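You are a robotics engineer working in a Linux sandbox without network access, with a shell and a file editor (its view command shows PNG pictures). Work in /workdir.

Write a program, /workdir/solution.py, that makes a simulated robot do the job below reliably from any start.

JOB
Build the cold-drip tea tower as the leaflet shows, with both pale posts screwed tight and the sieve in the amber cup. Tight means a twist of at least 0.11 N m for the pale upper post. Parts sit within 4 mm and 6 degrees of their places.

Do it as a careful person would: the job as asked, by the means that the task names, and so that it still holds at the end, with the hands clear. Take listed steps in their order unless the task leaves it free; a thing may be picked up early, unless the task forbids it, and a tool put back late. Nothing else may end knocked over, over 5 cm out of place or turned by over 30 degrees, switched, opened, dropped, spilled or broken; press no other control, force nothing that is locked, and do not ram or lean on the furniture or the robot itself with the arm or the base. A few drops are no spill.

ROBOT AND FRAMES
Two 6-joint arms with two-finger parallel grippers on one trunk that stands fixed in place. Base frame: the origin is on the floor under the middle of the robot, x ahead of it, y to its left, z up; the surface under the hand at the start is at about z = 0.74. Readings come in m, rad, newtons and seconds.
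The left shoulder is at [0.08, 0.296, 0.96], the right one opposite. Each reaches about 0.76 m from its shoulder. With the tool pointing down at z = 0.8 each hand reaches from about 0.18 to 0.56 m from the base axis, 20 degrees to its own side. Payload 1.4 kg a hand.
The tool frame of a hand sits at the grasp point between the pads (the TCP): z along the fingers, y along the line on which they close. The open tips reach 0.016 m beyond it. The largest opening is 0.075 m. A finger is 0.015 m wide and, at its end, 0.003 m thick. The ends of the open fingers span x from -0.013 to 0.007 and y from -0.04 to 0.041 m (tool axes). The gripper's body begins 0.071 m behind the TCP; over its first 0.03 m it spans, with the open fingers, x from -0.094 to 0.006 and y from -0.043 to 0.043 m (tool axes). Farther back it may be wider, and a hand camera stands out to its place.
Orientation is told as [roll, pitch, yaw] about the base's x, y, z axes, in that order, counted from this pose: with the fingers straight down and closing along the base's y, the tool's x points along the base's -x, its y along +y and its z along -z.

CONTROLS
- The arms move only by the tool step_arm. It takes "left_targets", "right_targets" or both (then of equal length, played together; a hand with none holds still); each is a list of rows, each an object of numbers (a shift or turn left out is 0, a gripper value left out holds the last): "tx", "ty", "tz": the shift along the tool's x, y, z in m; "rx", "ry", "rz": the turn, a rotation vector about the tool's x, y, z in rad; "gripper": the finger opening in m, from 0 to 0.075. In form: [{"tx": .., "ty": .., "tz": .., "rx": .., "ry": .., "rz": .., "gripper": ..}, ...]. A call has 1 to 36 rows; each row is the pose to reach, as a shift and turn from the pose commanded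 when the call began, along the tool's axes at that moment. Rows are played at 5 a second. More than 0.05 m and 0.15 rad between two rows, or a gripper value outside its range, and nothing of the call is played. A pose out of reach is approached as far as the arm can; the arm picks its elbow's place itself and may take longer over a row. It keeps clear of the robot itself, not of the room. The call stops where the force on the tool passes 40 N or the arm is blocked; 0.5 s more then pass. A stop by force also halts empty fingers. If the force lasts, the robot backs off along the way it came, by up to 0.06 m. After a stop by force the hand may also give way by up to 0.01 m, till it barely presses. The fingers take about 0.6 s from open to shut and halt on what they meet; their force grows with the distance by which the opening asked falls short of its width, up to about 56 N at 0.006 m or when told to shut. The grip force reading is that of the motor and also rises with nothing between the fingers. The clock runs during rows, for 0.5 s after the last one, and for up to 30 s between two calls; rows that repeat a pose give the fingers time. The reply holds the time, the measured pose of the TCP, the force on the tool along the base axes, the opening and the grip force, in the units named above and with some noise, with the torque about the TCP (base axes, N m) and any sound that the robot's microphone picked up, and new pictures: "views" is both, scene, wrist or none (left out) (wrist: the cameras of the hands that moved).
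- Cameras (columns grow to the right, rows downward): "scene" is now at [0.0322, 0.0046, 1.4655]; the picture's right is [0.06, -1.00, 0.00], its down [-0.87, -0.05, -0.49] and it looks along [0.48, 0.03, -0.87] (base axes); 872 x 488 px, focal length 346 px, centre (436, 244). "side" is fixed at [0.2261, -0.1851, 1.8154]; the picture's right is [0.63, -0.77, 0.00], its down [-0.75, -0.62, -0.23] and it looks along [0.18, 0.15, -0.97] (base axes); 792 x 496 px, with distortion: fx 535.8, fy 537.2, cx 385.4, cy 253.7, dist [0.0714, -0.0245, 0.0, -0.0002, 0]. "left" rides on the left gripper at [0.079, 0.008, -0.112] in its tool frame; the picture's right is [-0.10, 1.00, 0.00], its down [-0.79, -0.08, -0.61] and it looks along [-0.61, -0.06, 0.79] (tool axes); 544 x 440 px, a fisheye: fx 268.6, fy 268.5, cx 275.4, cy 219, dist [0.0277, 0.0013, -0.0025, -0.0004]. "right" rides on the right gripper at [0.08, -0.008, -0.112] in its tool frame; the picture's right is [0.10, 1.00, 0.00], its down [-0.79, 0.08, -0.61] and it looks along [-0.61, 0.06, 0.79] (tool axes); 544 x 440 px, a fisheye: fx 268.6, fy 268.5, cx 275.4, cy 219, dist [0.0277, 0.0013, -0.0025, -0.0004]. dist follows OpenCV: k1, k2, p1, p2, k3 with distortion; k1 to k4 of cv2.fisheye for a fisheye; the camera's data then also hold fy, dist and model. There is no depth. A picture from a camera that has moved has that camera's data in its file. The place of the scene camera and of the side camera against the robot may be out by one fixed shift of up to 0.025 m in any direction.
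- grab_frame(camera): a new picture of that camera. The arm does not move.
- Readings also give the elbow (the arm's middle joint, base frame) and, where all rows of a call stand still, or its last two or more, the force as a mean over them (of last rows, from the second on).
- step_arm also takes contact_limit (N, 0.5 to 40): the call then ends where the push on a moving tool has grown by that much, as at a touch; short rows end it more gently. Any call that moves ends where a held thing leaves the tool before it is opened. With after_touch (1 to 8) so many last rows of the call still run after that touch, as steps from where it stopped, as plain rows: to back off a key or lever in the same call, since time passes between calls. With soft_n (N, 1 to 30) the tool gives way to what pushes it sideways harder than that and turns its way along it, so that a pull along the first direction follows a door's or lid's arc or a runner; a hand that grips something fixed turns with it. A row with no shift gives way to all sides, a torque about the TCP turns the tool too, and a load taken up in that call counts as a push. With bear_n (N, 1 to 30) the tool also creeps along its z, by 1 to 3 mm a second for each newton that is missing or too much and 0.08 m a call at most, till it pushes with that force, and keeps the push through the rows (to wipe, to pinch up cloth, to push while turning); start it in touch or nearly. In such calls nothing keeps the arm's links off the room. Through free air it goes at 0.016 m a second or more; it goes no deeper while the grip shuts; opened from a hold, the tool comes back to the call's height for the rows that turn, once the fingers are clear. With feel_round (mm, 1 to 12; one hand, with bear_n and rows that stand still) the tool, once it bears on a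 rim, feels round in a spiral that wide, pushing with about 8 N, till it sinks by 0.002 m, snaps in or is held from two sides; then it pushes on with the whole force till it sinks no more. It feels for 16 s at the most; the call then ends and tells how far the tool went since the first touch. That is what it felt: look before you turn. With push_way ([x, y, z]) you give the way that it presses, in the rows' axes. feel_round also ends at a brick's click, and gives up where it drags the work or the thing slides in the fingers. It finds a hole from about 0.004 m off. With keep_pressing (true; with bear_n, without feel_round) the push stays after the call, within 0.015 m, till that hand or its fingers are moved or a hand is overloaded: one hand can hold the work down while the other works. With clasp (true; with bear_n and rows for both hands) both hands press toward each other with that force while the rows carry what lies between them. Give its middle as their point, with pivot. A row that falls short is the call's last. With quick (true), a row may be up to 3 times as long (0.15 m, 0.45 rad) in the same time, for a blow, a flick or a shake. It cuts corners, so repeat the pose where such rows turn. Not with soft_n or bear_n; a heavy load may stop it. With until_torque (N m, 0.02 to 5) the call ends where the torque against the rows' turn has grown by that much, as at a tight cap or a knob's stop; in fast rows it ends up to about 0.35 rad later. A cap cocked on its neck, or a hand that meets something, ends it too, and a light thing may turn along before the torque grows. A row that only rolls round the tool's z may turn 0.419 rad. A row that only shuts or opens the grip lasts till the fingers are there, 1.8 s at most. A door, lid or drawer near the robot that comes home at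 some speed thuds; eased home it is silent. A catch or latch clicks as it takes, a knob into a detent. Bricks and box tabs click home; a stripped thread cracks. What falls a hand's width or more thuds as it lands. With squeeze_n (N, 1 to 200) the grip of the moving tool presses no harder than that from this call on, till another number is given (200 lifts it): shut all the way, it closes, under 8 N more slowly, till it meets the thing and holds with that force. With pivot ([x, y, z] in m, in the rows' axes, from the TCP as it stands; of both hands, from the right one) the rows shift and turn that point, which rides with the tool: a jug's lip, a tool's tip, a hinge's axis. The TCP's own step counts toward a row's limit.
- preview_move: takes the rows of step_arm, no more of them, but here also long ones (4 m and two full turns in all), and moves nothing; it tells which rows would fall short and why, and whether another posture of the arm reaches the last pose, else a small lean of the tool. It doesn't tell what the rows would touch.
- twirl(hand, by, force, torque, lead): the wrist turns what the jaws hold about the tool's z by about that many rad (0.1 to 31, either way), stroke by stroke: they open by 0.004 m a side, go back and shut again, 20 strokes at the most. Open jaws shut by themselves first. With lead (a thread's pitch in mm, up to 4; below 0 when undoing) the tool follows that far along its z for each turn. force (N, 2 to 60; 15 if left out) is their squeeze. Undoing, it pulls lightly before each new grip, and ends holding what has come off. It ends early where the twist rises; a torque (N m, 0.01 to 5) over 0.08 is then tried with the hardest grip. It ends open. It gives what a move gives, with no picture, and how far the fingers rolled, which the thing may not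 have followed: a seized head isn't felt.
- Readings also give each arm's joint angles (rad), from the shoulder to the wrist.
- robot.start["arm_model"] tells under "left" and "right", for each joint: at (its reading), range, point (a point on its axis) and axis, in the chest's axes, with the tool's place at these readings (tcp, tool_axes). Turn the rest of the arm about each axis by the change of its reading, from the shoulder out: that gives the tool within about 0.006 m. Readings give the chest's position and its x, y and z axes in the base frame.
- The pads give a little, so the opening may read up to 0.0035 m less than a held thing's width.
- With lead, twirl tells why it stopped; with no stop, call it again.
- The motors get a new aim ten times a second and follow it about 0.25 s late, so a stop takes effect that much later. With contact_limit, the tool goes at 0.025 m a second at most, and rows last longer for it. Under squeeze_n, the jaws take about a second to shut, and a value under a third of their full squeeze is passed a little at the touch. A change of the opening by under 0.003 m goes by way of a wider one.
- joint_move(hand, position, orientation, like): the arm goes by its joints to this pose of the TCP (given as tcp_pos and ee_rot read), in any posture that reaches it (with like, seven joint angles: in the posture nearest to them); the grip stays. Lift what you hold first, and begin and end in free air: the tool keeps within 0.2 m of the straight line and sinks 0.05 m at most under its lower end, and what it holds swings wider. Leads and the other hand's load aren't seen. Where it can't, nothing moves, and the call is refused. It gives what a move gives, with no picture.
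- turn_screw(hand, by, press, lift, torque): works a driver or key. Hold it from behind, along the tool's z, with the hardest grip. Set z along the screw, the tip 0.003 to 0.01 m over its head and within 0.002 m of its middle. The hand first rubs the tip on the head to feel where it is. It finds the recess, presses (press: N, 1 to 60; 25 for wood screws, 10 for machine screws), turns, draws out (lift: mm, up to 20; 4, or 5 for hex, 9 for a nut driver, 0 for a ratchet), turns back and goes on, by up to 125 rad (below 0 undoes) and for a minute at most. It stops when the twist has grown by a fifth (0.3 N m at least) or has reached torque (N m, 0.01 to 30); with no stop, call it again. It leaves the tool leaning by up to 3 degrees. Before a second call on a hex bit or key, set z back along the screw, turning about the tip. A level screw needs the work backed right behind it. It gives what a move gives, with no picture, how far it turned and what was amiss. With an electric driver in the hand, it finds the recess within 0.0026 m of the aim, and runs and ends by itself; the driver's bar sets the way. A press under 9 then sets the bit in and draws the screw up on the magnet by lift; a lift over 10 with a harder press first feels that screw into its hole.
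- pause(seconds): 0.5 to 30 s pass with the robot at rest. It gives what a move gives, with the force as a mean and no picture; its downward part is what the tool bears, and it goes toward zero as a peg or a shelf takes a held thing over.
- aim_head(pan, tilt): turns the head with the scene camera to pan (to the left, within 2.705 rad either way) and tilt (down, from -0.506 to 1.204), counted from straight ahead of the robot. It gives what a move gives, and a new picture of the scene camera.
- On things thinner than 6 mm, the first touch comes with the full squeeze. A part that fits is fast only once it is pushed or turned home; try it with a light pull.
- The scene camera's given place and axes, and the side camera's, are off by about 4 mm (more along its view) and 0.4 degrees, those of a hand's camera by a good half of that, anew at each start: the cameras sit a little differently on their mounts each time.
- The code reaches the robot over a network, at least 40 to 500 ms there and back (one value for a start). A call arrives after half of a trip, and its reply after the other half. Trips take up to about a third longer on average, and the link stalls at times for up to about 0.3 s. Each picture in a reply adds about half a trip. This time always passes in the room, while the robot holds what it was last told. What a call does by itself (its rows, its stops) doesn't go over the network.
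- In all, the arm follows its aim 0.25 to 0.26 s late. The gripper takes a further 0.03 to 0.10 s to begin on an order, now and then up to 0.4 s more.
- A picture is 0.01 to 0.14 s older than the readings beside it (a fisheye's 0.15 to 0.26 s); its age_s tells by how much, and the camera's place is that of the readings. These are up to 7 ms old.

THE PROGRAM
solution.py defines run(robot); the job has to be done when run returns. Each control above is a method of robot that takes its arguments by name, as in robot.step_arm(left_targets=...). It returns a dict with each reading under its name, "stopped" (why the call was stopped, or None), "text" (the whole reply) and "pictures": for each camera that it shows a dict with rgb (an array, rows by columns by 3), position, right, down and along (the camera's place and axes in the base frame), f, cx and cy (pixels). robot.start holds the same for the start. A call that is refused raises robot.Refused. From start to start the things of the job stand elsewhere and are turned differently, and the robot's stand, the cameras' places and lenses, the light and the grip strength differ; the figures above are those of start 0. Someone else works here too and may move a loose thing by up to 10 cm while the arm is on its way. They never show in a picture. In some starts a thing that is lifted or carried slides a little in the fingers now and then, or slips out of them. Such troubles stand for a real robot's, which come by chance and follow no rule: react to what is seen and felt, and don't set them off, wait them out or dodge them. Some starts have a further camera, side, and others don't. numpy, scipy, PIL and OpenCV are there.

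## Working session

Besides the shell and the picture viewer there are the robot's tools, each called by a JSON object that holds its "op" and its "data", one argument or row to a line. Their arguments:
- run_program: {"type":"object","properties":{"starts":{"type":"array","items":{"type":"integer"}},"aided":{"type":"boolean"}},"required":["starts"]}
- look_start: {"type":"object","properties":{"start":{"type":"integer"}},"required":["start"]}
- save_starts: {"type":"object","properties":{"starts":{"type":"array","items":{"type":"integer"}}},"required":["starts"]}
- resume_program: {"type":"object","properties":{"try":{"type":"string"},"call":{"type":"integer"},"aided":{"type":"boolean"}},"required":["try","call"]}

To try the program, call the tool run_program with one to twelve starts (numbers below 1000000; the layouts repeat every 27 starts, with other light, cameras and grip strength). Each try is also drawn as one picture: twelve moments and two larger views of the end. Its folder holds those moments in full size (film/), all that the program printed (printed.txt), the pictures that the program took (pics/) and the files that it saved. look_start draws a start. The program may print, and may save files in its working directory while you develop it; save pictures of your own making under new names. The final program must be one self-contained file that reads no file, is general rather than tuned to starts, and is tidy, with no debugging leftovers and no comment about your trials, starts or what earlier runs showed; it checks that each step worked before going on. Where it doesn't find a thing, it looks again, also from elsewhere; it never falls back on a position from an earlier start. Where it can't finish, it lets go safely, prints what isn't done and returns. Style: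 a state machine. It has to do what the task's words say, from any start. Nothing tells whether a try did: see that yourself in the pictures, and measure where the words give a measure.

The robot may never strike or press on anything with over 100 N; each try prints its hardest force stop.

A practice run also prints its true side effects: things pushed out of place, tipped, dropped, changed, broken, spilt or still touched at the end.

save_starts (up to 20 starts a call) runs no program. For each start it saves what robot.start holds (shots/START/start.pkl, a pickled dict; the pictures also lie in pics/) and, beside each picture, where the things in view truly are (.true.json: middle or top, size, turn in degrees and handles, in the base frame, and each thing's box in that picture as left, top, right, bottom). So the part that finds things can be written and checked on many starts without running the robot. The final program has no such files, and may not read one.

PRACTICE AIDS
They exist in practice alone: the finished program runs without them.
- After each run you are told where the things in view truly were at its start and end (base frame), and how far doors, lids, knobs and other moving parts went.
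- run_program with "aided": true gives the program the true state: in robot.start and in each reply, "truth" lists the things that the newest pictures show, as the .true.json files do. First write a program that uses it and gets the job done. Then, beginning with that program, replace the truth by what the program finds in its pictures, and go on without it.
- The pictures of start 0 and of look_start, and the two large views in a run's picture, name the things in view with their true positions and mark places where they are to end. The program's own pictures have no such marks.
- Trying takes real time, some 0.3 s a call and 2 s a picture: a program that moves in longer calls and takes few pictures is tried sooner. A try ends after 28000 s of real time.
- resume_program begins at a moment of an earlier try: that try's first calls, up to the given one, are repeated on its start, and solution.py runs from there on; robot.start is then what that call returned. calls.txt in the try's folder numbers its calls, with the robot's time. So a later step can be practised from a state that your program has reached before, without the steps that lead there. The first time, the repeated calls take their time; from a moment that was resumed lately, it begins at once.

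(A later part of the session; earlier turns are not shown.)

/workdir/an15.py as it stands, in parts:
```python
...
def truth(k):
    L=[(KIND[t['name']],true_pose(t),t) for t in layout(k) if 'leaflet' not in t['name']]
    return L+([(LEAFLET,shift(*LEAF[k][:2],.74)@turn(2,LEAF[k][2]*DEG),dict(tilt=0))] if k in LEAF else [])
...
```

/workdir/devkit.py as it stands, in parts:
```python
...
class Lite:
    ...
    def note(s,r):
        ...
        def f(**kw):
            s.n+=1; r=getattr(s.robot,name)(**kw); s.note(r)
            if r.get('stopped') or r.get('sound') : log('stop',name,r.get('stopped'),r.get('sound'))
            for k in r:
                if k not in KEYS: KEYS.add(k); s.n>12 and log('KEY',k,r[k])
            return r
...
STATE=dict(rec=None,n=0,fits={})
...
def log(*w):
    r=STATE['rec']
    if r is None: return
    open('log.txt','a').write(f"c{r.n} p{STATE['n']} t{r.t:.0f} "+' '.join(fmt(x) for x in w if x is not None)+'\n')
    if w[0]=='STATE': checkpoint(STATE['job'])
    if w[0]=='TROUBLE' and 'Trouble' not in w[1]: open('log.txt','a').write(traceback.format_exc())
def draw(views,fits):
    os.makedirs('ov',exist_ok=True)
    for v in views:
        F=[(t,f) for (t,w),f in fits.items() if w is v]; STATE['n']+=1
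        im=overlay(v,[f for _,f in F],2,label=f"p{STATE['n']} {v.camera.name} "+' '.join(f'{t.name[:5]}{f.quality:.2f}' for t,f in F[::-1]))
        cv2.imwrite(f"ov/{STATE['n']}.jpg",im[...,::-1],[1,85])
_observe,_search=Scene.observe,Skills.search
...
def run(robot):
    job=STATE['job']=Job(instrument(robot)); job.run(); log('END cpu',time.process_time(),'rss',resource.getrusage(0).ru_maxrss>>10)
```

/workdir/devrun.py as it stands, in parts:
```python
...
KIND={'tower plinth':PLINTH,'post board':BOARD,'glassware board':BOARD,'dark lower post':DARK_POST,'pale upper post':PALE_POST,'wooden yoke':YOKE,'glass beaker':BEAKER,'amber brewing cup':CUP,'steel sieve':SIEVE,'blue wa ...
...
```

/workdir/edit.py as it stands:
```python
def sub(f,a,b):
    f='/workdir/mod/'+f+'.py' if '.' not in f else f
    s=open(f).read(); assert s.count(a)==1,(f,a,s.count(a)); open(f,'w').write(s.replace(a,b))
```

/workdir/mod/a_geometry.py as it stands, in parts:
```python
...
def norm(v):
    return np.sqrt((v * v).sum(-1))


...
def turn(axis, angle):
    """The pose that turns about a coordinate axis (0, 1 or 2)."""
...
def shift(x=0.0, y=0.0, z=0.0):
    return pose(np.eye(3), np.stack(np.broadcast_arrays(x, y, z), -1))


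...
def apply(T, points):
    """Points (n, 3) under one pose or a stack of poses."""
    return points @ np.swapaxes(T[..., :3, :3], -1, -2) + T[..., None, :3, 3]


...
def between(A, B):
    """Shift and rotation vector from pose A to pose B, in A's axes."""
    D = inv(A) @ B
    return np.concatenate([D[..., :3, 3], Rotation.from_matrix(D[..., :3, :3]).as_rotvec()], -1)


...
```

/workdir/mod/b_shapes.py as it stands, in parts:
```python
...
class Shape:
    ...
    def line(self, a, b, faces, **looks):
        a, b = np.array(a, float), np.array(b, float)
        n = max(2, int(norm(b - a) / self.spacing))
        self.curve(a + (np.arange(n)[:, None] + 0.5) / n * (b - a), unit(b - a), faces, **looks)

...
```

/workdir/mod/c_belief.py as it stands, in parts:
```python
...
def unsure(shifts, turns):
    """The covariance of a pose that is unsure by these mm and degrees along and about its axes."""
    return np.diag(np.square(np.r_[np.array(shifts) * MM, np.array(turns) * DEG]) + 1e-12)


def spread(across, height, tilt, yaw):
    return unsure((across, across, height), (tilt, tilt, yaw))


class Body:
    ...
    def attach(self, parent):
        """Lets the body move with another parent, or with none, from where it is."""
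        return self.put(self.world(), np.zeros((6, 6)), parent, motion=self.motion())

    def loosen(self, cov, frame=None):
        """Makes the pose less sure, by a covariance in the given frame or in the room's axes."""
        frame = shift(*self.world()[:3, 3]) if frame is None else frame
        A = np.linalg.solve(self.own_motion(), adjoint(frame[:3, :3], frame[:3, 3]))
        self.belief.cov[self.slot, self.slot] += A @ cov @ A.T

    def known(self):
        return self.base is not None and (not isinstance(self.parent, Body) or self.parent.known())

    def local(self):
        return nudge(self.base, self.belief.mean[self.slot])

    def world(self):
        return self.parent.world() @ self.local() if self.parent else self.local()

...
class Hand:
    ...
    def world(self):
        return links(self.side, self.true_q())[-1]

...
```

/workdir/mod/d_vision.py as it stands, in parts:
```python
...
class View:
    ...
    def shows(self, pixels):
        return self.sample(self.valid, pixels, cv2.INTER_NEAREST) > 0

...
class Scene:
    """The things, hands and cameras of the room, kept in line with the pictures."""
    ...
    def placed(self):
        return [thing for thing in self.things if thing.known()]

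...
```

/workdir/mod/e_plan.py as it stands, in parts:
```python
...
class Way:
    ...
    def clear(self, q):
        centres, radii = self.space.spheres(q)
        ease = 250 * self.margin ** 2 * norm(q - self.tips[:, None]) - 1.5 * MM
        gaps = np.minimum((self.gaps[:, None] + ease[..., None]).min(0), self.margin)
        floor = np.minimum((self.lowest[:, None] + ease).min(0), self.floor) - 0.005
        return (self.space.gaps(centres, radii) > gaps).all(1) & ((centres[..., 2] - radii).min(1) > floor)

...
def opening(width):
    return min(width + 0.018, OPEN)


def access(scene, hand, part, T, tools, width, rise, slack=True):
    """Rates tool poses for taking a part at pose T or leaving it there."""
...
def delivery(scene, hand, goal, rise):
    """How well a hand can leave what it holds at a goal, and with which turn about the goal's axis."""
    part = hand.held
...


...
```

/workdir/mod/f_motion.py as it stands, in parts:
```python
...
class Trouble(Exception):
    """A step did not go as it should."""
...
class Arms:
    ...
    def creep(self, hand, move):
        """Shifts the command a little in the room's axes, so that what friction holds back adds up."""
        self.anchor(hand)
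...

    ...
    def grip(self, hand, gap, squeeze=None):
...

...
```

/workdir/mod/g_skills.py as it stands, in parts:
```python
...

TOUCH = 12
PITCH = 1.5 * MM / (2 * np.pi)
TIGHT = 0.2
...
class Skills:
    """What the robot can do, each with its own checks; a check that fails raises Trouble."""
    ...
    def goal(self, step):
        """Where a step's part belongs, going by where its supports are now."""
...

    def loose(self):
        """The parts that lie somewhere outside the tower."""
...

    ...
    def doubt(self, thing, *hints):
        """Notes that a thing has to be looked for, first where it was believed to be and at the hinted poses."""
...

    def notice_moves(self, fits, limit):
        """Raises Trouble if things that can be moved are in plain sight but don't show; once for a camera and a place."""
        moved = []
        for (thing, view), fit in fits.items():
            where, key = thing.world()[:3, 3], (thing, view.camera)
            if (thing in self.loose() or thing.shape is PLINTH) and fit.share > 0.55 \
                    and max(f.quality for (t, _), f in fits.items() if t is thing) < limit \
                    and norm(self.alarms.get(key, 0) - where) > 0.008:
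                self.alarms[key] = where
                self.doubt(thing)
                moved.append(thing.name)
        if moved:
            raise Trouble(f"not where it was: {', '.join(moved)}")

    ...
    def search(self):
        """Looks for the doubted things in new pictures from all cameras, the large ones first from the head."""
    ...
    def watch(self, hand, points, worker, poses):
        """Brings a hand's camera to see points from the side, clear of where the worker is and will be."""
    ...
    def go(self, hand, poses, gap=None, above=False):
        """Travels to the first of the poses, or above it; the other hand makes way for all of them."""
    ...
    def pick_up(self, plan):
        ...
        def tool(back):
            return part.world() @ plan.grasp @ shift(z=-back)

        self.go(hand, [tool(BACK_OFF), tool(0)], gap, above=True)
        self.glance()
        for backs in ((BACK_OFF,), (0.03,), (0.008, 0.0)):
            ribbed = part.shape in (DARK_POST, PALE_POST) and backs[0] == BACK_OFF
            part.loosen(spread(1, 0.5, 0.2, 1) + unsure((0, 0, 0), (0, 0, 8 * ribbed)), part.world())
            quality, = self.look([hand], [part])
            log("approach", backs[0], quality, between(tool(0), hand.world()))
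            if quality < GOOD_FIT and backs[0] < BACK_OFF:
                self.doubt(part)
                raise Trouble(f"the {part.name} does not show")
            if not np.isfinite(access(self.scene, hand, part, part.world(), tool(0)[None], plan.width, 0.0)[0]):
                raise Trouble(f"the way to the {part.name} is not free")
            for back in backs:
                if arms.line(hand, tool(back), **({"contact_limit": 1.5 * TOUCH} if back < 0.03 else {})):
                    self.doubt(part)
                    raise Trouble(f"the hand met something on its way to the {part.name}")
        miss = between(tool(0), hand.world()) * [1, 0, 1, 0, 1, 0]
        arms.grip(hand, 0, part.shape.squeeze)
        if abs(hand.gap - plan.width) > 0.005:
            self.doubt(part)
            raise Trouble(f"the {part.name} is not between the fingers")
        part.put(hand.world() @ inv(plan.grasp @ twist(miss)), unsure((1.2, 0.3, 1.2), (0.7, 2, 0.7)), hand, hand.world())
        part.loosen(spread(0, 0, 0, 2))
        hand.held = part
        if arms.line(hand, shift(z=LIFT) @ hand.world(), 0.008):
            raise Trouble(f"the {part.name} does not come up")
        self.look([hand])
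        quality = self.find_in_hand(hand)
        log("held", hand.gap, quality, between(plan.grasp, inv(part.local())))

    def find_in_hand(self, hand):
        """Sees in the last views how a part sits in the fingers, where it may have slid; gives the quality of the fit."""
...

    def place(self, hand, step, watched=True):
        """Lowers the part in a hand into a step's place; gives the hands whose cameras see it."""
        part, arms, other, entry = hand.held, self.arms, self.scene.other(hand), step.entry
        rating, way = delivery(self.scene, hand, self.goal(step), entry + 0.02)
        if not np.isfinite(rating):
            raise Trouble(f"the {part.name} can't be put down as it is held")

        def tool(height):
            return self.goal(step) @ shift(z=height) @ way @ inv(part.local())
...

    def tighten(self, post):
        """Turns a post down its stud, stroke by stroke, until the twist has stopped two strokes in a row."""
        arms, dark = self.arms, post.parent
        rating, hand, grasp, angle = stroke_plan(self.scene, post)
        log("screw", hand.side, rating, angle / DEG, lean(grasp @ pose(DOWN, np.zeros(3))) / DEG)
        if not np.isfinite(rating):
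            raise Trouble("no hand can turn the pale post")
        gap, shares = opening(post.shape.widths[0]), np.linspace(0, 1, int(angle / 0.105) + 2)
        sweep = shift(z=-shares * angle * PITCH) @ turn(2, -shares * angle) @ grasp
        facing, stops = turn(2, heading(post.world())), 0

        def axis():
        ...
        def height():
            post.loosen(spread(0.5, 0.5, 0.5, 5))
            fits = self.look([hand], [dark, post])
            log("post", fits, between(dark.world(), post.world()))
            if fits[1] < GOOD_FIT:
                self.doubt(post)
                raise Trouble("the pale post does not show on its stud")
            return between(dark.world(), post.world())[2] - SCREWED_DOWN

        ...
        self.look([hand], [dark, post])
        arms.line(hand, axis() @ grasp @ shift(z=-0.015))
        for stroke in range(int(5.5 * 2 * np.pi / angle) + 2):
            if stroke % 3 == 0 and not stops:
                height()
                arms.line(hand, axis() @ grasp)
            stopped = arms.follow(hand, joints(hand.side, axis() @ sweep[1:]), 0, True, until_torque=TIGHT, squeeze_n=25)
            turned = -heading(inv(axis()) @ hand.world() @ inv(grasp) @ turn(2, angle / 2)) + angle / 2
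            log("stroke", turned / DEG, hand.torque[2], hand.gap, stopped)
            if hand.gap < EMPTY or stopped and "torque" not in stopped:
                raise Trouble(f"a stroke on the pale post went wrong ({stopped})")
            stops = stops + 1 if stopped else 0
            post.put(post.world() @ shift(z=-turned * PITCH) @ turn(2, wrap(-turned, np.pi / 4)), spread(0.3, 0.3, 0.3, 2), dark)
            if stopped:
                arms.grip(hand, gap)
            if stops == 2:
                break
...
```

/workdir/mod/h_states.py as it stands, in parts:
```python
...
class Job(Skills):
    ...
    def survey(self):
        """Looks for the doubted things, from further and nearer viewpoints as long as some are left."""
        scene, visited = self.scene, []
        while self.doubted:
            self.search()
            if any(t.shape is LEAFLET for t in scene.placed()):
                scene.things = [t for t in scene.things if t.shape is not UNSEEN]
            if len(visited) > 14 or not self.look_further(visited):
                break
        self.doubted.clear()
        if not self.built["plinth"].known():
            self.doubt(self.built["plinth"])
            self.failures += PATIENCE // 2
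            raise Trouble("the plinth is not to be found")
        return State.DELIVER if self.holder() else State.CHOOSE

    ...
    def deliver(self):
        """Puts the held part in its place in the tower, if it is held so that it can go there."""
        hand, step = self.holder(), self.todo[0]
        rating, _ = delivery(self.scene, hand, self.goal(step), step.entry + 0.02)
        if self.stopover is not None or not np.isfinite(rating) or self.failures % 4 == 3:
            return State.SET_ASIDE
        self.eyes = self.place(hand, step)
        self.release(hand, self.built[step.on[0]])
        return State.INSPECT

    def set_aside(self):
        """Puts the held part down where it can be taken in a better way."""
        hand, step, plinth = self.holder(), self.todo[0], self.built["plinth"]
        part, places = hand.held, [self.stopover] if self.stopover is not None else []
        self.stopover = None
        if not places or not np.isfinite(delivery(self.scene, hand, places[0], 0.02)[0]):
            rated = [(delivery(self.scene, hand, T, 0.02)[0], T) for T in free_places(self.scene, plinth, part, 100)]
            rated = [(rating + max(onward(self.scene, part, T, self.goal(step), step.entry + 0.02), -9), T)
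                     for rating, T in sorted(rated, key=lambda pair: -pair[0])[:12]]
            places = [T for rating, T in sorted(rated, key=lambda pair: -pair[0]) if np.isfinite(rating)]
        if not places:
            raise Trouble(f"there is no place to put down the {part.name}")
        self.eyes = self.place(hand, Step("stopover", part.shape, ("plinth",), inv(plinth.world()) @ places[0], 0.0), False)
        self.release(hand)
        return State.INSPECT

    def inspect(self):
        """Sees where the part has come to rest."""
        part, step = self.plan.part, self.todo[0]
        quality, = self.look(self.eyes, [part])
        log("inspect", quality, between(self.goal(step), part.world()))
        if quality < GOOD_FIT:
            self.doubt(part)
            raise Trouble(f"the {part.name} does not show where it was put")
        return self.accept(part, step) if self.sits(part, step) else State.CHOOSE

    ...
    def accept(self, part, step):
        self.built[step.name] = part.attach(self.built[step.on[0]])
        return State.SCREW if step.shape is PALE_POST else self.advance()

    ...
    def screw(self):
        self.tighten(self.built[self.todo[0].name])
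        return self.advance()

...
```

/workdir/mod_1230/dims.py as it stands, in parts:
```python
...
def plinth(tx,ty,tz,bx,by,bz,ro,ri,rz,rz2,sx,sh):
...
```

```bash
cd /workdir; cat mod/b_shapes.py; cat devkit.py; cat fake.py; cat edit.py; cat stub.py
```

```text
from a_geometry import *

# ---------------------------------------------------------------- the shapes of things

# How red, green and blue usually change from the inside of an outline to its outside.
NEUTRAL, DARK, HOLLOW = (0, 0, 0), (1, 1, 1), (-1, -1, -1)
BLUE, AMBER, BRASS, WHITE = (1, 0, -0.3), (-0.2, 0.6, 0.8), (-0.5, -0.6, 0.7), (0, -0.3, -1)
# Colours against the table's, as logarithms of brightness, red to green and blue to green; then their tolerances.
COLOURS = {
    "walnut": (-0.65, 0.05, 0.21, 0.5, 0.09, 0.1),
    "maple": (-0.1, 0.0, 0.02, 0.4, 0.06, 0.08),
    "amber": (-0.8, 0.42, -0.3, 0.45, 0.2, 0.25),
    "blue": (-0.4, -0.57, 0.72, 0.4, 0.17, 0.2),
    "glass": (0.1, -0.22, 0.28, 0.25, 0.1, 0.11),
    "white": (0.45, -0.25, 0.39, 0.25, 0.06, 0.07),
    "black": (-0.8, -0.22, 0.37, 0.45, 0.1, 0.12),
}


class Shape:
    """A rigid body as solids (for clearance and hiding) and edges (for matching), all in mm."""

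    def __init__(self, name, tone=NEUTRAL, opaque=True, spacing=2.0, tilts=(0,), good_fit=0.5):
        """tilts lists how the body may lean at rest, in degrees; good_fit is the share of its edges that must show."""
        self.name, self.tone, self.opaque, self.spacing, self.good_fit = name, tone, opaque, spacing, good_fit
        self.tilts, self.fold = np.array(tilts) * DEG, 1
        self.solids = np.zeros((0, 8))
        self.curves = np.zeros((0, 17))
        self.walls, self.marks = [], []

    def paint(self, colour, xs, ys, zs):
        """Adds a grid of points that show in a colour; the last colour is that of the outline."""
        self.marks.append((colour, np.array(list(itertools.product(xs, ys, zs))) * MM))
        return self

    def solid(self, z0, z1, r=0.0, hole=None, half=(0, 0), at=(0, 0)):
        """Adds an upright prism: a rectangle widened by r, with a round hole if given."""
        row = [*at, (z0 + z1) / 2, *half, (z1 - z0) / 2, r, hole or -1e3]
        self.solids = np.vstack([self.solids, np.array(row) * MM])
        centre, reach = self.solids[:, :3], self.solids[:, 3:6] + self.solids[:, 6:7] * [1, 1, 0]
        self.low, self.high = (centre - reach).min(0), (centre + reach).max(0)
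        self.middle, self.radius = (self.low + self.high) / 2, norm(self.high - self.low) / 2
        return self

    def curve(self, points, along, faces, outline=1.0, crease=0.0, tone=None, keep=None):
        """Adds an edge between two faces, with its weights as an outline and as a crease."""
        columns = [points * MM, along, *faces, unit(self.tone if tone is None else tone), [outline, crease]]
        rows = np.hstack([np.broadcast_to(c, (len(points), np.shape(c)[-1])) for c in columns])
        self.curves = np.vstack([self.curves, rows if keep is None else rows[keep(points)]])

    def line(self, a, b, faces, **looks):
        a, b = np.array(a, float), np.array(b, float)
        n = max(2, int(norm(b - a) / self.spacing))
        self.curve(a + (np.arange(n)[:, None] + 0.5) / n * (b - a), unit(b - a), faces, **looks)

    def lathe(self, profile, sides=0, half=(0, 0), at=(0, 0), ribs=0.0, **looks):
        """Adds the edges of a profile of (radius, height, crease weight), swept round or with flat sides.

        The profile has the material on its left; its first and last corner get no edge of their own.
        """
        corners = np.array([c[:2] for c in profile], float)
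        steps = unit(np.diff(corners, axis=0))
        normals = np.c_[steps[:, 1], -steps[:, 0]]
        centre = np.array([*at, 0.0])

        def outward(angle, radial=1.0, up=0.0):
            return np.stack(np.broadcast_arrays(radial * np.cos(angle), radial * np.sin(angle), up), -1)

        def corner(k, r, z):
            angle = (k + 0.5) * 2 * np.pi / sides
            return centre + outward(angle, r / np.cos(np.pi / sides), z) + np.sign(outward(angle)) * [*half, 0]

        for i in range(1, len(profile) - 1):
            r, z, crease = profile[i]
            convex = steps[i - 1, 0] * steps[i, 1] >= steps[i - 1, 1] * steps[i, 0]
            weights = dict(looks, outline=float(convex), crease=crease)
            for k in range(sides):
                faces = [outward(k * 2 * np.pi / sides, *n) for n in normals[i - 1:i + 1]]
                self.line(corner(k - 1, r, z), corner(k, r, z), faces, **weights)
            if not sides:
                angle = np.linspace(0, 2 * np.pi, max(12, int(2 * np.pi * r / self.spacing)), endpoint=False)
                faces = [outward(angle, *n) for n in normals[i - 1:i + 1]]
                self.curve(centre + outward(angle, r, z), outward(angle + np.pi / 2), faces, **weights)
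        for a, b, n in zip(corners, corners[1:], normals):
            if n[0] < 0.3 or b[1] - a[1] < 2.5:
                continue
            for k in range(sides):
                faces = [outward(j * 2 * np.pi / sides, *n) for j in (k, k + 1)]
                self.line(corner(k, *a), corner(k, *b), faces, crease=ribs, **looks)
            if not sides:
                self.walls.append((centre * MM, a * MM, b * MM, unit(looks.get("tone", self.tone))))
        return self

    def distance(self, points):
        """The signed distance of points (in the shape's frame) from its solids."""
        x, y, z = points[..., 0], points[..., 1], points[..., 2]
        least = np.full(x.shape, np.inf)
        for cx, cy, cz, hx, hy, hz, r, hole in self.solids:
            dx, dy, dz = abs(x - cx) - hx, abs(y - cy) - hy, abs(z - cz) - hz
            flat = np.hypot(np.maximum(dx, 0), np.maximum(dy, 0)) + np.minimum(np.maximum(dx, dy), 0) - r
            if hole > 0:
                flat = np.maximum(flat, hole - np.hypot(x - cx, y - cy))
            least = np.minimum(least, np.hypot(np.maximum(flat, 0), np.maximum(dz, 0))
                               + np.minimum(np.maximum(flat, dz), 0))
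        return least

    def spheres(self):
        """Spheres (centre and radius) that stand in for the shape while it is carried."""
        axes = [np.arange(a + 2 * MM, b, 2 * MM) for a, b in zip(self.low, self.high)]
        points = np.stack(np.meshgrid(*axes), -1).reshape(-1, 3)
        depth = -self.distance(points)
        points, depth, balls = points[depth > 0], depth[depth > 0], []
        while len(points):
            k = depth.argmax()
            balls.append((*points[k], depth[k] + MM))
            far = norm(points - points[k]) > depth[k] + 8 * MM
            points, depth = points[far], depth[far]
        return np.array(balls)

    def edges(self, eye):
        """The edge points that face an eye: rows of point, tangent, outward way, tone, weight, is outline."""
        c = self.curves
        sight = unit(eye - c[:, :3])
        first, second = (c[:, 6:9] * sight).sum(1), (c[:, 9:12] * sight).sum(1)
        outline = first * second <= 0
        weight = np.where(outline, c[:, 15], c[:, 16] * np.where(first > 0, 1.0, 0.0 if self.opaque else 0.5))
        weight = weight * (abs((c[:, 3:6] * sight).sum(1)) < 0.97)
        rows = [np.c_[c[:, :6], c[:, 6:9] + c[:, 9:12], c[:, 12:15] * outline[:, None], weight, outline]]
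        for centre, a, b, tone in self.walls:
            offset = eye - centre
            touch = (a[0] + (b[0] - a[0]) / (b[1] - a[1]) * (eye[2] - a[1])) / (norm(offset[:2]) + 1e-9)
            if abs(touch) < 0.97:
                n = max(2, int(norm(b - a) / (self.spacing * MM)))
                r, z = (a + (np.arange(n)[:, None] + 0.5) / n * (b - a)).T
                for angle in np.arctan2(offset[1], offset[0]) + np.arccos(touch) * np.array([-1, 1]):
                    out = np.array([np.cos(angle), np.sin(angle), 0])
                    rest = np.r_[unit((b[0] - a[0]) * out + (b[1] - a[1]) * UP), out, tone, 1.0, 1.0]
                    rows.append(np.c_[centre + r[:, None] * out + z[:, None] * UP, np.tile(rest, (n, 1))])
        rows = np.vstack(rows)
        return rows[rows[:, 12] > 0]


class Finger(Shape):
    """A finger in the tool's axes, with its pad at y = 0 and its back toward +y."""

    ALONG = np.array([-71, -55, -40, -20, -13, 0, 14.5]) * MM
    REAR = np.array([-94, -90, -61, -35, -27, -15, -4]) * MM
    BACK = np.array([24, 24, 18, 9.6, 6.7, 4.4, 2.2]) * MM
    FRONT = 0.0075

    def __init__(self):
        super().__init__("finger", DARK, opaque=False)
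        self.solid(-71, 15, half=(51, 12.5), at=(-43.5, 12))
        self.line((7.5, 21.3, -48), (7.5, 6.7, -13), ((1, 0, 0), (-1, 0.01, 0)))
        self.line((7.5, 6.7, -13), (7.5, 2.3, 12), ((1, 0, 0), (-1, 0.01, 0)))
        self.line((7.5, 0.6, 13.3), (7.5, 1.5, 13.3), ((1, 0, 0), (0, 0, 1)), outline=2.0)
        self.line((-34.5, 0.9, -20), (-14.5, -0.8, 0), ((0, -1, 0), (0, 0.99, 0)))
        self.line((-14.5, -0.8, 0), (-5, -0.5, 12), ((0, -1, 0), (0, 0.99, 0)))

    def distance(self, points):
        x, y, z = points[..., 0], points[..., 1], points[..., 2]
        return np.max([x - self.FRONT, 0.7 * (np.interp(z, self.ALONG, self.REAR) - x), -y,
                       y - np.interp(z, self.ALONG, self.BACK), z - self.ALONG[-1], self.ALONG[0] - z], 0)

    def spheres(self):
        balls = []
        for z in np.array([13.5, 9, 4, -2, -9, -17, -26, -37, -49, -61]) * MM:
            r = max(np.interp(z, self.ALONG, self.BACK) / 2, 2 * MM)
            front, rear = self.FRONT - r, np.interp(z, self.ALONG, self.REAR) + r
            balls += [(x, r, z, r) for x in np.linspace(rear, front, int((front - rear) / (r + 5 * MM)) + 2)]
        return np.array(balls)


FINGER = Finger()
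PALM = Shape("palm").solid(-101, -69, half=(51, 44), at=(-43, 0))
# Spheres on the arm, by the index of the frame that carries them (6 is the tool).
ARM_BALLS = {
    1: [(0, 0, z, 48) for z in (130, 200, 264)],
    2: [(x, 0, 60, 44) for x in (0, 60, 120, 180, 245)],
    3: [(0, 0, -35, 38), (0, 0, -74, 38), (55, 0, -74, 38)],
    6: [(x, y, -84, 17) for x in (-78, -55, -32, -9) for y in (-30, 0, 30)]
       + [(-44, 0, -108, 33), (-44, 0, -136, 33), (5, 0, -112, 10), (28, 0, -112, 10), (52, 0, -112, 10)],
}
CAMERA_BALL = (86, 8, -120, 26)
PLATE = Shape("robot").solid(775, 896, half=(138, 423), at=(30, 0)).solid(0, 893, half=(100, 200))
PLATE.solid(893, 1500, 35, at=(-50, 0)).solid(893, 975, 52, at=(60, 300)).solid(893, 975, 52, at=(60, -300))
# logging, overlays and checkpoints for development runs
from devrun import *
import h_states,b_parts,b_shapes,d_vision,io,traceback,resource
from h_states import *
SH={id(v):k for m in (b_shapes,b_parts,h_states) for k,v in vars(m).items() if isinstance(v,Shape)}
class Lite:
    """robot proxy: counts calls, notes true moves"""
    def __init__(s,robot): s.robot=robot; s.start=robot.start; s.Refused=robot.Refused; s.n=0; s.t=0; s.seen={}; s.note(robot.start)
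    def note(s,r):
        s.t=r.get('time_s',s.t); T=r.get('truth') or []
        job=STATE.get('job'); held=job and job.holder() and job.holder().held.shape
        for t in (T.get('things',[]) if isinstance(T,dict) else T):
            c=np.array(t['centre']); old=s.seen.setdefault(t['name'],[])
            twins=2 if t['name'] in('dark lower post','pale upper post','wooden yoke') else 1
            d=[norm(c-o) for o in old]
            if len(old)<twins and min(d,default=1)>.03: old.append(c); continue
            k=int(np.argmin(d))
            if d[k]>.003:
                if KIND.get(t['name']) is not held: log('TRUTH',t['name'],old[k],'->',c,'tilt',t['tilt'],'yaw',t['yaw'])
                old[k]=c
    def __getattr__(s,name):
        def f(**kw):
            s.n+=1; r=getattr(s.robot,name)(**kw); s.note(r)
            if r.get('stopped') or r.get('sound') : log('stop',name,r.get('stopped'),r.get('sound'))
            for k in r:
                if k not in KEYS: KEYS.add(k); s.n>12 and log('KEY',k,r[k])
            return r
        return f
KEYS=set()
class P(pickle.Pickler):
    def persistent_id(s,o): return SH.get(id(o)) if isinstance(o,Shape) else ('robot' if isinstance(o,Lite) else None)
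def checkpoint(job):
    r,v=job.arms.reply,job.views; job.arms.reply={k:x for k,x in r.items() if k not in('pictures','truth')}; job.views=[]
    os.makedirs('ck',exist_ok=True); P(open(f"ck/{STATE['rec'].n}.pkl",'wb')).dump(job); job.arms.reply,job.views=r,v
def restore(path,rec):
    class U(pickle.Unpickler):
        def persistent_load(s,k): return rec if k=='robot' else getattr(h_states,k)
    return U(open('/workdir/runs/'+path,'rb')).load()
STATE=dict(rec=None,n=0,fits={})
def fmt(w):
    if isinstance(w,np.ndarray) and w.shape==(6,): return '[%s mm %s deg]'%(' '.join('%.1f'%x for x in w[:3]/MM),' '.join('%.1f'%x for x in w[3:]/DEG))
    if isinstance(w,np.ndarray) and w.shape==(3,): return '[%.3f %.3f %.3f]'%tuple(w)
    if isinstance(w,(float,np.floating)): return '%.3g'%w
    if isinstance(w,(list,tuple)): return '('+' '.join(map(fmt,w))+')'
    return str(w)[:130]
def log(*w):
    r=STATE['rec']
    if r is None: return
    open('log.txt','a').write(f"c{r.n} p{STATE['n']} t{r.t:.0f} "+' '.join(fmt(x) for x in w if x is not None)+'\n')
    if w[0]=='STATE': checkpoint(STATE['job'])
    if w[0]=='TROUBLE' and 'Trouble' not in w[1]: open('log.txt','a').write(traceback.format_exc())
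def draw(views,fits):
    os.makedirs('ov',exist_ok=True)
    for v in views:
        F=[(t,f) for (t,w),f in fits.items() if w is v]; STATE['n']+=1
        im=overlay(v,[f for _,f in F],2,label=f"p{STATE['n']} {v.camera.name} "+' '.join(f'{t.name[:5]}{f.quality:.2f}' for t,f in F[::-1]))
        cv2.imwrite(f"ov/{STATE['n']}.jpg",im[...,::-1],[1,85])
_observe,_search=Scene.observe,Skills.search
def observe(self,views,things,covers=None):
    fits=_observe(self,views,things,covers); who=sys._getframe(1).f_code.co_name
    if who in('look','glance'):
        draw(views,fits); low=[(t.name,v.camera.name[0],f.quality,f.share) for (t,v),f in fits.items() if f.quality<.42 and f.share>.5 and t.shape.marks]
        if low: log('low',*low)
    if who=='judge' and len(views)==3: STATE['views']=views
    return fits
def search(self):
    STATE['views']=None; _search(self); V=STATE['views']
    if V:
        b=self.scene.belief; keep=b.mean,b.cov; draw(V,_observe(self.scene,V,self.scene.placed())); b.mean,b.cov=keep
    log('doubted',[t.name for t in self.doubted],'cpu',time.process_time())
def instrument(robot):
    rec=Lite(robot); STATE['rec']=rec; Scene.observe=observe; Skills.search=search
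    for m in list(sys.modules.values()):
        if getattr(m,'__file__','') and '/mod' in (m.__file__ or '') and hasattr(m,'Trouble' if 0 else 'log') and hasattr(m,'TABLE'): m.log=log
    return rec
def run(robot):
    job=STATE['job']=Job(instrument(robot)); job.run(); log('END cpu',time.process_time(),'rss',resource.getrusage(0).ru_maxrss>>10)
# kinematic stand-in for the robot with perfect perception, to catch errors and test the planner offline
import os; os.environ['OMP_NUM_THREADS']=os.environ['OPENBLAS_NUM_THREADS']='1'
from devkit import *
import devkit,g_skills
from leaflets import LEAF
class Fake:
    class Refused(Exception): pass
    def __init__(s,k):
        s.start=pickle.load(open(f'/workdir/shots/{k}/start.pkl','rb')); s.start.pop('truth',0); s.r={a:b for a,b in s.start.items()}; s.T={h:pose(Rotation.from_euler('xyz',s.r[h+'_ee_rot']).as_matrix()@DOWN,s.r[h+'_tcp_pos']) for h in SIDE}; s.turned=0
    def step_arm(s,**kw):
        stopped=None
        for h in SIDE:
            prev=np.eye(4)
            for row in kw.get(h+'_targets',[]):
                D=twist(np.array([row[k] for k in ROW_KEYS])); d=between(prev,D); prev=D; s.r['time_s']+=.2
                assert norm(d[:3])<.05 and norm(d[3:])<.15,d
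                if 'gripper' in row: s.r[h+'_finger_gap']=row['gripper'] or (.021 if 'until_torque' in kw else STATE['job'].plan.width)
                if 'until_torque' in kw:
                    s.turned+=norm(d[3:])
                    if s.turned>3.4*2*np.pi: stopped='torque'; break
            s.T[h]=s.T[h]@prev; s.r[h+'_tcp_pos']=s.T[h][:3,3]; s.r[h+'_ee_rot']=Rotation.from_matrix(s.T[h][:3,:3]@DOWN).as_euler('xyz')
        if 'contact_limit' in kw: s.turned=0
        s.r['time_s']+=.8
        return dict(s.r,stopped=stopped)
    def pause(s,**kw): s.r['time_s']+=.8; return dict(s.r)
    joint_move=aim_head=pause
    def grab_frame(s,camera): return dict(pictures={camera:s.start['pictures'][camera]})
class V:
    def __init__(s,p,c): s.camera=c
def main(k,change=None):
    os.makedirs(f'/workdir/tmp/f_start{k}',exist_ok=True); os.chdir(f'/workdir/tmp/f_start{k}'); open('log.txt','w'); t0=time.process_time()
    f=Fake(k); rec=instrument(f); devkit.checkpoint=lambda j:0
    for m in (g_skills,h_states,sys.modules['f_motion']): m.View=V
    Scene.observe=lambda self,views,things,covers=None:{(t,v):Fit(0,0,0,.8,0,1,0,0) for t in things for v in views}
    def search(self):
        if not self.built['plinth'].known():
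            ref=aided_scene(f.start,k); P=[(t.shape,t.world()) for t in ref.things]
            for t in self.doubted:
                i=[s is t.shape for s,_ in P].index(True); t.put(P.pop(i)[1],spread(1,1,1,1))
                if t.shape is LEAFLET and k in LEAF: t.put(shift(*LEAF[k][:2],.74)@turn(2,LEAF[k][2]*DEG),spread(1,.1,.1,.5))
            self.scene.wall=max([.66]+[t.world()[1,3]+.15 for t in self.loose()])
            if change: change(self)
        self.doubted.clear()
    Skills.search=search
    job=STATE['job']=Job(rec); out=io.StringIO()
    with contextlib.redirect_stdout(out): job.run()
    L=open('log.txt').read().split('\n')
    print(k,'left',len(job.todo),'t%.0f cpu%.0f'%(f.r['time_s'],time.process_time()-t0),' '.join('%s%s%s'%(w[4][0],w[5][:4],'*'*(w[-1]=='True')) for w in map(str.split,L) if w[3:4]==['plan']),[' '.join(w[4:8]) for w in map(str.split,L) if w[3:4]==['screw']],[l[l.index('TROUBLE')+16:][:60] for l in L if 'TROUBLE' in l][:4],flush=True)
if __name__=='__main__':
    for k in sys.argv[1:]: main(int(k))
def sub(f,a,b):
    f='/workdir/mod/'+f+'.py' if '.' not in f else f
    s=open(f).read(); assert s.count(a)==1,(f,a,s.count(a)); open(f,'w').write(s.replace(a,b))
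import os; os.environ['OMP_NUM_THREADS']=os.environ['OPENBLAS_NUM_THREADS']='1'
import sys; sys.path.insert(0,'/workdir')
from devkit import run
```

```bash
cd /workdir; cat > tmp/e1.py <<'EOF'
import sys; sys.path.insert(0,'/workdir')
from edit import sub
s=open('/workdir/mod/g_skills.py').read()
a=s.index('    def notice_moves('); b=s.index('    def search(self):')
s=s[:a]+'''    def check(self, views, things):
        """Fits things to views, in a wider window if they don't show at once; gives those that show.

        Raises Trouble if things that can be moved are in plain sight but don't show, once for a camera and a place.
        """
        fits, shown, moved = self.scene.observe(views, things), set(), []
        for thing in things:
            seen = [view for view in views if (thing, view) in fits]
            plain = tuple(view.camera for view in seen if fits[thing, view].share > 0.55)
            excess = max((fits[thing, view].quality for view in seen), default=0) - thing.shape.good_fit
            if excess < 0 and plain and (thing in self.loose() or thing.shape is PLINTH):
                thing.loosen(spread(4, 1.5, 1, 3))
                fits.update(self.scene.observe(seen, [thing]))
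                excess = max(fits[thing, view].quality for view in seen) - thing.shape.good_fit
                log("again", thing.name, excess)
                if excess < -0.14 and norm(self.alarms.get((thing, plain), 0) - thing.world()[:3, 3]) > 0.008:
                    self.alarms[thing, plain] = thing.world()[:3, 3]
                    self.doubt(thing)
                    moved.append(thing.name)
            if excess > 0:
                shown.add(thing)
        log("fits", views, fits)
        if moved:
            raise Trouble(f"not where it was: {', '.join(moved)}")
        return shown

    def look(self, hands, wanted=()):
        """Corrects the belief by the wanted things and what else these hands see near them; gives what shows."""
        self.views = self.arms.views([hand.camera for hand in hands])
        eyes = np.array([hand.camera.world()[:3, 3] for hand in hands])
        near = [t for t in self.scene.placed() if t not in wanted and not isinstance(t.parent, Hand)
                and norm(eyes - t.world()[:3, 3]).min() < 0.35]
        return self.check(self.views, [*wanted, *sorted(near, key=lambda t: t.shape in (BOARD, LEAFLET))])

    def glance(self):
        """Checks from the head that things are still where they were, without correcting the belief."""
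        belief, things = self.scene.belief, [self.built["plinth"], *self.loose()]
        views = self.arms.views([self.scene.head])
        before = belief.mean.copy(), belief.cov.copy()
        for thing in things:
            thing.loosen(spread(2, 1, 0.5, 1.5))
        try:
            self.check(views, things)
        finally:
            belief.mean, belief.cov = before

'''+s[b:]
a=s.index('    def place(self'); b=s.index('    def tighten(self')
s=s[:a]+'''    def place(self, hand, step):
        """Lowers the part in a hand into a step's place; gives the hands whose cameras see it."""
        part, arms, other, entry = hand.held, self.arms, self.scene.other(hand), step.entry
        rating, way = delivery(self.scene, hand, self.goal(step), entry + 0.02)
        if not np.isfinite(rating):
            raise Trouble(f"the {part.name} can't be put down as it is held")

        def tool(height):
            return shift(z=height) @ self.goal(step) @ way @ inv(part.local())

        def miss():
            return part.world()[:3, 3] - self.goal(step)[:3, 3]

        poses = [tool(entry + 0.022), tool(0), tool(0) @ shift(z=-BACK_OFF)]
        self.go(hand, poses)
        points = apply(self.goal(step) @ shift(z=entry / 2), part.shape.curves[::10, :3] * [1, 1, 0.3])
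        eyes = [hand, other] if entry and self.watch(other, points, hand, poses) else [hand]
        supports = [self.built[name] for name in step.on]
        for _ in range(4):
            self.look(eyes, supports)
            self.find_in_hand(hand)
            if not np.isfinite(access(self.scene, hand, part, self.goal(step) @ way, tool(0)[None], hand.gap, entry)[0]):
                raise Trouble(f"the {part.name} has slid in the fingers")
            arms.line(hand, tool(entry + 0.009), 0.005)
            part.loosen(unsure((1, 0.1, 1), (0.3, 2, 0.3)), hand.world())
            shown = self.look(eyes, supports + [part])
            if entry and shown.isdisjoint(self.built.values()):
                self.doubt(self.built["plinth"])
                raise Trouble("the tower does not show")
            arms.line(hand, tool(entry + 0.005), 0.005)
            log("above", [t in shown for t in supports + [part]], between(self.goal(step) @ way, part.world()))
            self.feed(hand, miss, entry)
            part.loosen(unsure((1.5, 0.2, 1.5), (0.5, 2, 0.5)), hand.world())
            for thing in self.built.values():
                thing.loosen(spread(0.5, 0, 0, 0.3) if thing.shape is PLINTH else spread(0.3, 0.2, 0.5, 0.5))
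            shown = self.look(eyes, supports + [part])
            log("seated", [t in shown for t in supports + [part]], between(self.goal(step) @ way, part.world()))
            if miss()[2] < max(3 * MM, entry / 3):
                return eyes
            arms.line(hand, shift(z=entry + 0.014 - miss()[2]) @ hand.world(), 0.005)
        raise Trouble(f"the {part.name} does not go in")

    def feed(self, hand, miss, entry):
        """Lowers a part in small steps and steers it; where it stalls, it presses lightly and feels round."""
        aim, stalls, trail = miss()[2], 0, []
        for _ in range(30):
            aside, height = miss()[:2], miss()[2]
            if height < 0.7 * MM or height < 2.5 * MM and aim < 0.3 * MM or stalls > 7:
                break
            inside = height < entry - 3 * MM
            stride = 5 * MM if inside else np.clip(4 * MM - 2 * norm(aside), 0.5 * MM, 2 * MM)
            lower = max(aim - min(stride, height), height - (5 + 0.3 * stalls) * MM)
            probe = 0.5 * MM * np.sqrt(stalls) * turn(2, 2.4 * stalls)[:2, 0]
            if self.arms.creep(hand, [*(0.3 if inside else 0.7) * (probe - aside), lower - aim]):
                break
            aim = lower
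            stalls = stalls + 1 if miss()[2] > max(aim + 3 * MM, height - 0.5 * MM) else 0
            trail.append("%.1f,%.1f,%.1f/%.1f" % (*miss() / MM, aim / MM))
        log("feed", *trail)

    def release(self, hand):
        """Lets go of a part and backs away from it."""
        part, hand.held = hand.held, None
        part.attach(None).loosen(spread(1, 1.5, 1.5, 2))
        self.arms.grip(hand, opening(hand.gap))
        self.arms.line(hand, hand.world() @ shift(z=-BACK_OFF))

'''+s[b:]
open('/workdir/mod/g_skills.py','w').write(s)
sub('g_skills','''            quality, = self.look([hand], [part])
            log("approach", backs[0], quality, between(tool(0), hand.world()))
            if quality < GOOD_FIT and backs[0] < BACK_OFF:''','''            shown = self.look([hand], [part])
            log("approach", backs[0], part in shown, between(tool(0), hand.world()))
            if part not in shown and backs[0] < BACK_OFF:''')
sub('g_skills','{"contact_limit": 1.5 * TOUCH}','{"contact_limit": BUMP}')
sub('g_skills','TOUCH = 12\n','BUMP = 22\n')
sub('g_skills','if arms.line(hand, shift(z=LIFT) @ hand.world(), 0.008):','if arms.line(hand, shift(z=LIFT) @ hand.world(), 0.008, contact_limit=BUMP):')
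sub('g_skills','''    def tighten(self, post):
        """Turns a post down its stud, stroke by stroke, until the twist has stopped two strokes in a row."""
        arms, dark = self.arms, post.parent
''','''    def tighten(self, post, dark):
        """Turns a pale post down a dark one's stud, stroke by stroke, until the twist has stopped two strokes in a row."""
        arms = self.arms
''')
sub('g_skills','''            fits = self.look([hand], [dark, post])
            log("post", fits, between(dark.world(), post.world()))
            if fits[1] < GOOD_FIT:''','''            shown = self.look([hand], [dark, post])
            log("post", dark in shown, post in shown, between(dark.world(), post.world()))
            if post not in shown:''')
sub('g_skills','log("stroke", turned / DEG, hand.torque[2], hand.gap, stopped)','log("stroke", turned / DEG, arms.reply[hand.side + "_ft_torque"][2], hand.gap, stopped)')
sub('h_states','self.release(hand, self.built[step.on[0]])','self.release(hand)')
sub('h_states','inv(plinth.world()) @ places[0], 0.0), False)','inv(plinth.world()) @ places[0], 0.0))')
sub('h_states','''        quality, = self.look(self.eyes, [part])
        log("inspect", quality, between(self.goal(step), part.world()))
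        if quality < GOOD_FIT:''','''        shown = self.look(self.eyes, [part])
        log("inspect", part in shown, between(self.goal(step), part.world()))
        if part not in shown:''')
sub('h_states','part.attach(self.built[step.on[0]])','part.attach(self.built["plinth"])')
sub('h_states','''        self.tighten(self.built[self.todo[0].name])
''','''        step = self.todo[0]
        self.tighten(self.built[step.name], self.built[step.on[0]])
''')
sub('h_states','''        scene, visited = self.scene, []
        while self.doubted:''','''        scene, visited = self.scene, []
        lately = {thing: thing.world() for thing in self.doubted if thing.known()}
        while self.doubted:''')
sub('h_states','''        self.doubted.clear()
        if not self.built''','''        for thing, T in lately.items():
            if not thing.known():
                thing.put(T, spread(4, 2, 1, 4))
        self.doubted.clear()
        if not self.built''')
# devkit
s=open('/workdir/devkit.py').read()
a=s.index('    def note(s,r):'); b=s.index('    def __getattr__')
s=s[:a]+'''    def note(s,r):
        s.t=r.get('time_s',s.t); T=r.get('truth') or []
        job=STATE.get('job')
        for t in (T.get('things',[]) if isinstance(T,dict) else T):
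            c=np.array(t['centre']); old=s.seen.setdefault(t['name'],[]); s.truth.append((s.n,t['name'],c,t.get('tilt'),t.get('yaw')))
            d=min([norm(c-o) for o in old],default=1)
            if d>.004:
                old.append(c); twins=2 if t['name'] in('dark lower post','pale upper post','wooden yoke') else 1
                inhand=job and any(h.gap<.066 and norm(h.world()[:3,3]-c)<.11 for h in job.hands)
                tower=job and job.built['plinth'].known() and KIND.get(t['name']) is not PLINTH and norm((job.built['plinth'].world()[:3,3]-c)[:2])<.075 and c[2]>.78
                if len(old)>twins and not inhand and not tower: log('TRUTH',t['name'],c,'off',d*1e3,'tilt',t.get('tilt'),'yaw',t.get('yaw'))
'''+s[b:]
s=s.replace("s.seen={};","s.seen={}; s.truth=[];")
a=s.index('_observe,_search='); b=s.index('def search(self):')
s=s[:a]+'''_observe,_search=Scene.observe,Skills.search
def observe(self,views,things,covers=None):
    fits=_observe(self,views,things,covers); who=sys._getframe(1).f_code.co_name
    if who=='judge' and len(views)==3: STATE['views']=views
    return fits
def report(views,fits):
    if not hasattr(views[0],'rgb'): return
    draw(views,fits); low=[(t.name,v.camera.name[0],f.quality,f.share) for (t,v),f in fits.items() if f.quality<t.shape.good_fit-.06 and f.share>.5 and t.shape.marks]
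    if low: log('low',*low)
'''+s[b:]
s=s.replace("    if r is None: return\n","    if r is None: return\n    if w[0]=='fits': return report(*w[1:])\n")
s=s.replace("job.run(); log('END","job.run(); pickle.dump(STATE['rec'].truth,open('truth.pkl','wb')); log('END")
s=s.replace("return str(w)[:130]","return str(w)[:130]")
open('/workdir/devkit.py','w').write(s)
EOF
python3 tmp/e1.py && grep -n "GOOD_FIT\|TOUCH\|\.force\|\.torque" mod/*.py *.py | head; sed -i "s/if 'contact_limit' in kw: s.turned=0/if 'contact_limit' in kw: s.turned=0/" fake.py; time python3 fake.py 0 18 23
```

```text
exp5.py:15:        log(tag,q,'post',between(dark.world()@shift(z=.1083),post.world())[:3]/MM,heading(post.world())/DEG,'plinth',plinth.world()[:2,3]/MM,heading(plinth.world())/DEG,'lean',lean(dark.world())/DEG,'gap',hand.gap*1e3,'F',hand.force,'T',np.array(arms.reply[hand.side+'_ft_torque']),arms.reply.get('sound'))
meas.py:33:    good=sum(f.quality>GOOD_FIT for f in fits.values())
0 left 0 t906 cpu24 r-0.6 l-0.4 l-0.5 l-0.7 l-0.4 l-0.6 l-1.0 r-0.8 l-3.2* l-0.6 r-0.7 l-0.7 ['left 0.502 90 60', 'right 0.408 90 75'] []
18 left 1 t831 cpu25 r-0.4 l-0.4 l-0.4 l-0.5 l-0.4 l-0.4 l-1.2 r-0.4 l-0.8 r-0.5 l-inf l-inf l-inf l-inf l-inf l-inf l-inf l-inf l-inf l-inf l-inf l-inf l-inf l-inf ['right 0.535 135 30', 'right 0.314 90 30'] ["'no grasp brings the lid to its place')", "'no grasp brings the lid to its place')", "'no grasp brings the lid to its place')", "'no grasp brings the lid to its place')"]
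23 left 0 t875 cpu23 r-0.4 l-0.4 l-0.4 l-0.4 l-0.4 l-0.4 l-2.8* r-0.8 r-0.4 l-0.5 r-0.6 r-0.4 ['right 0.682 135 60', 'left 0.503 90 45'] []
real	1m12.912s
user	1m7.392s
sys	0m5.192s
```

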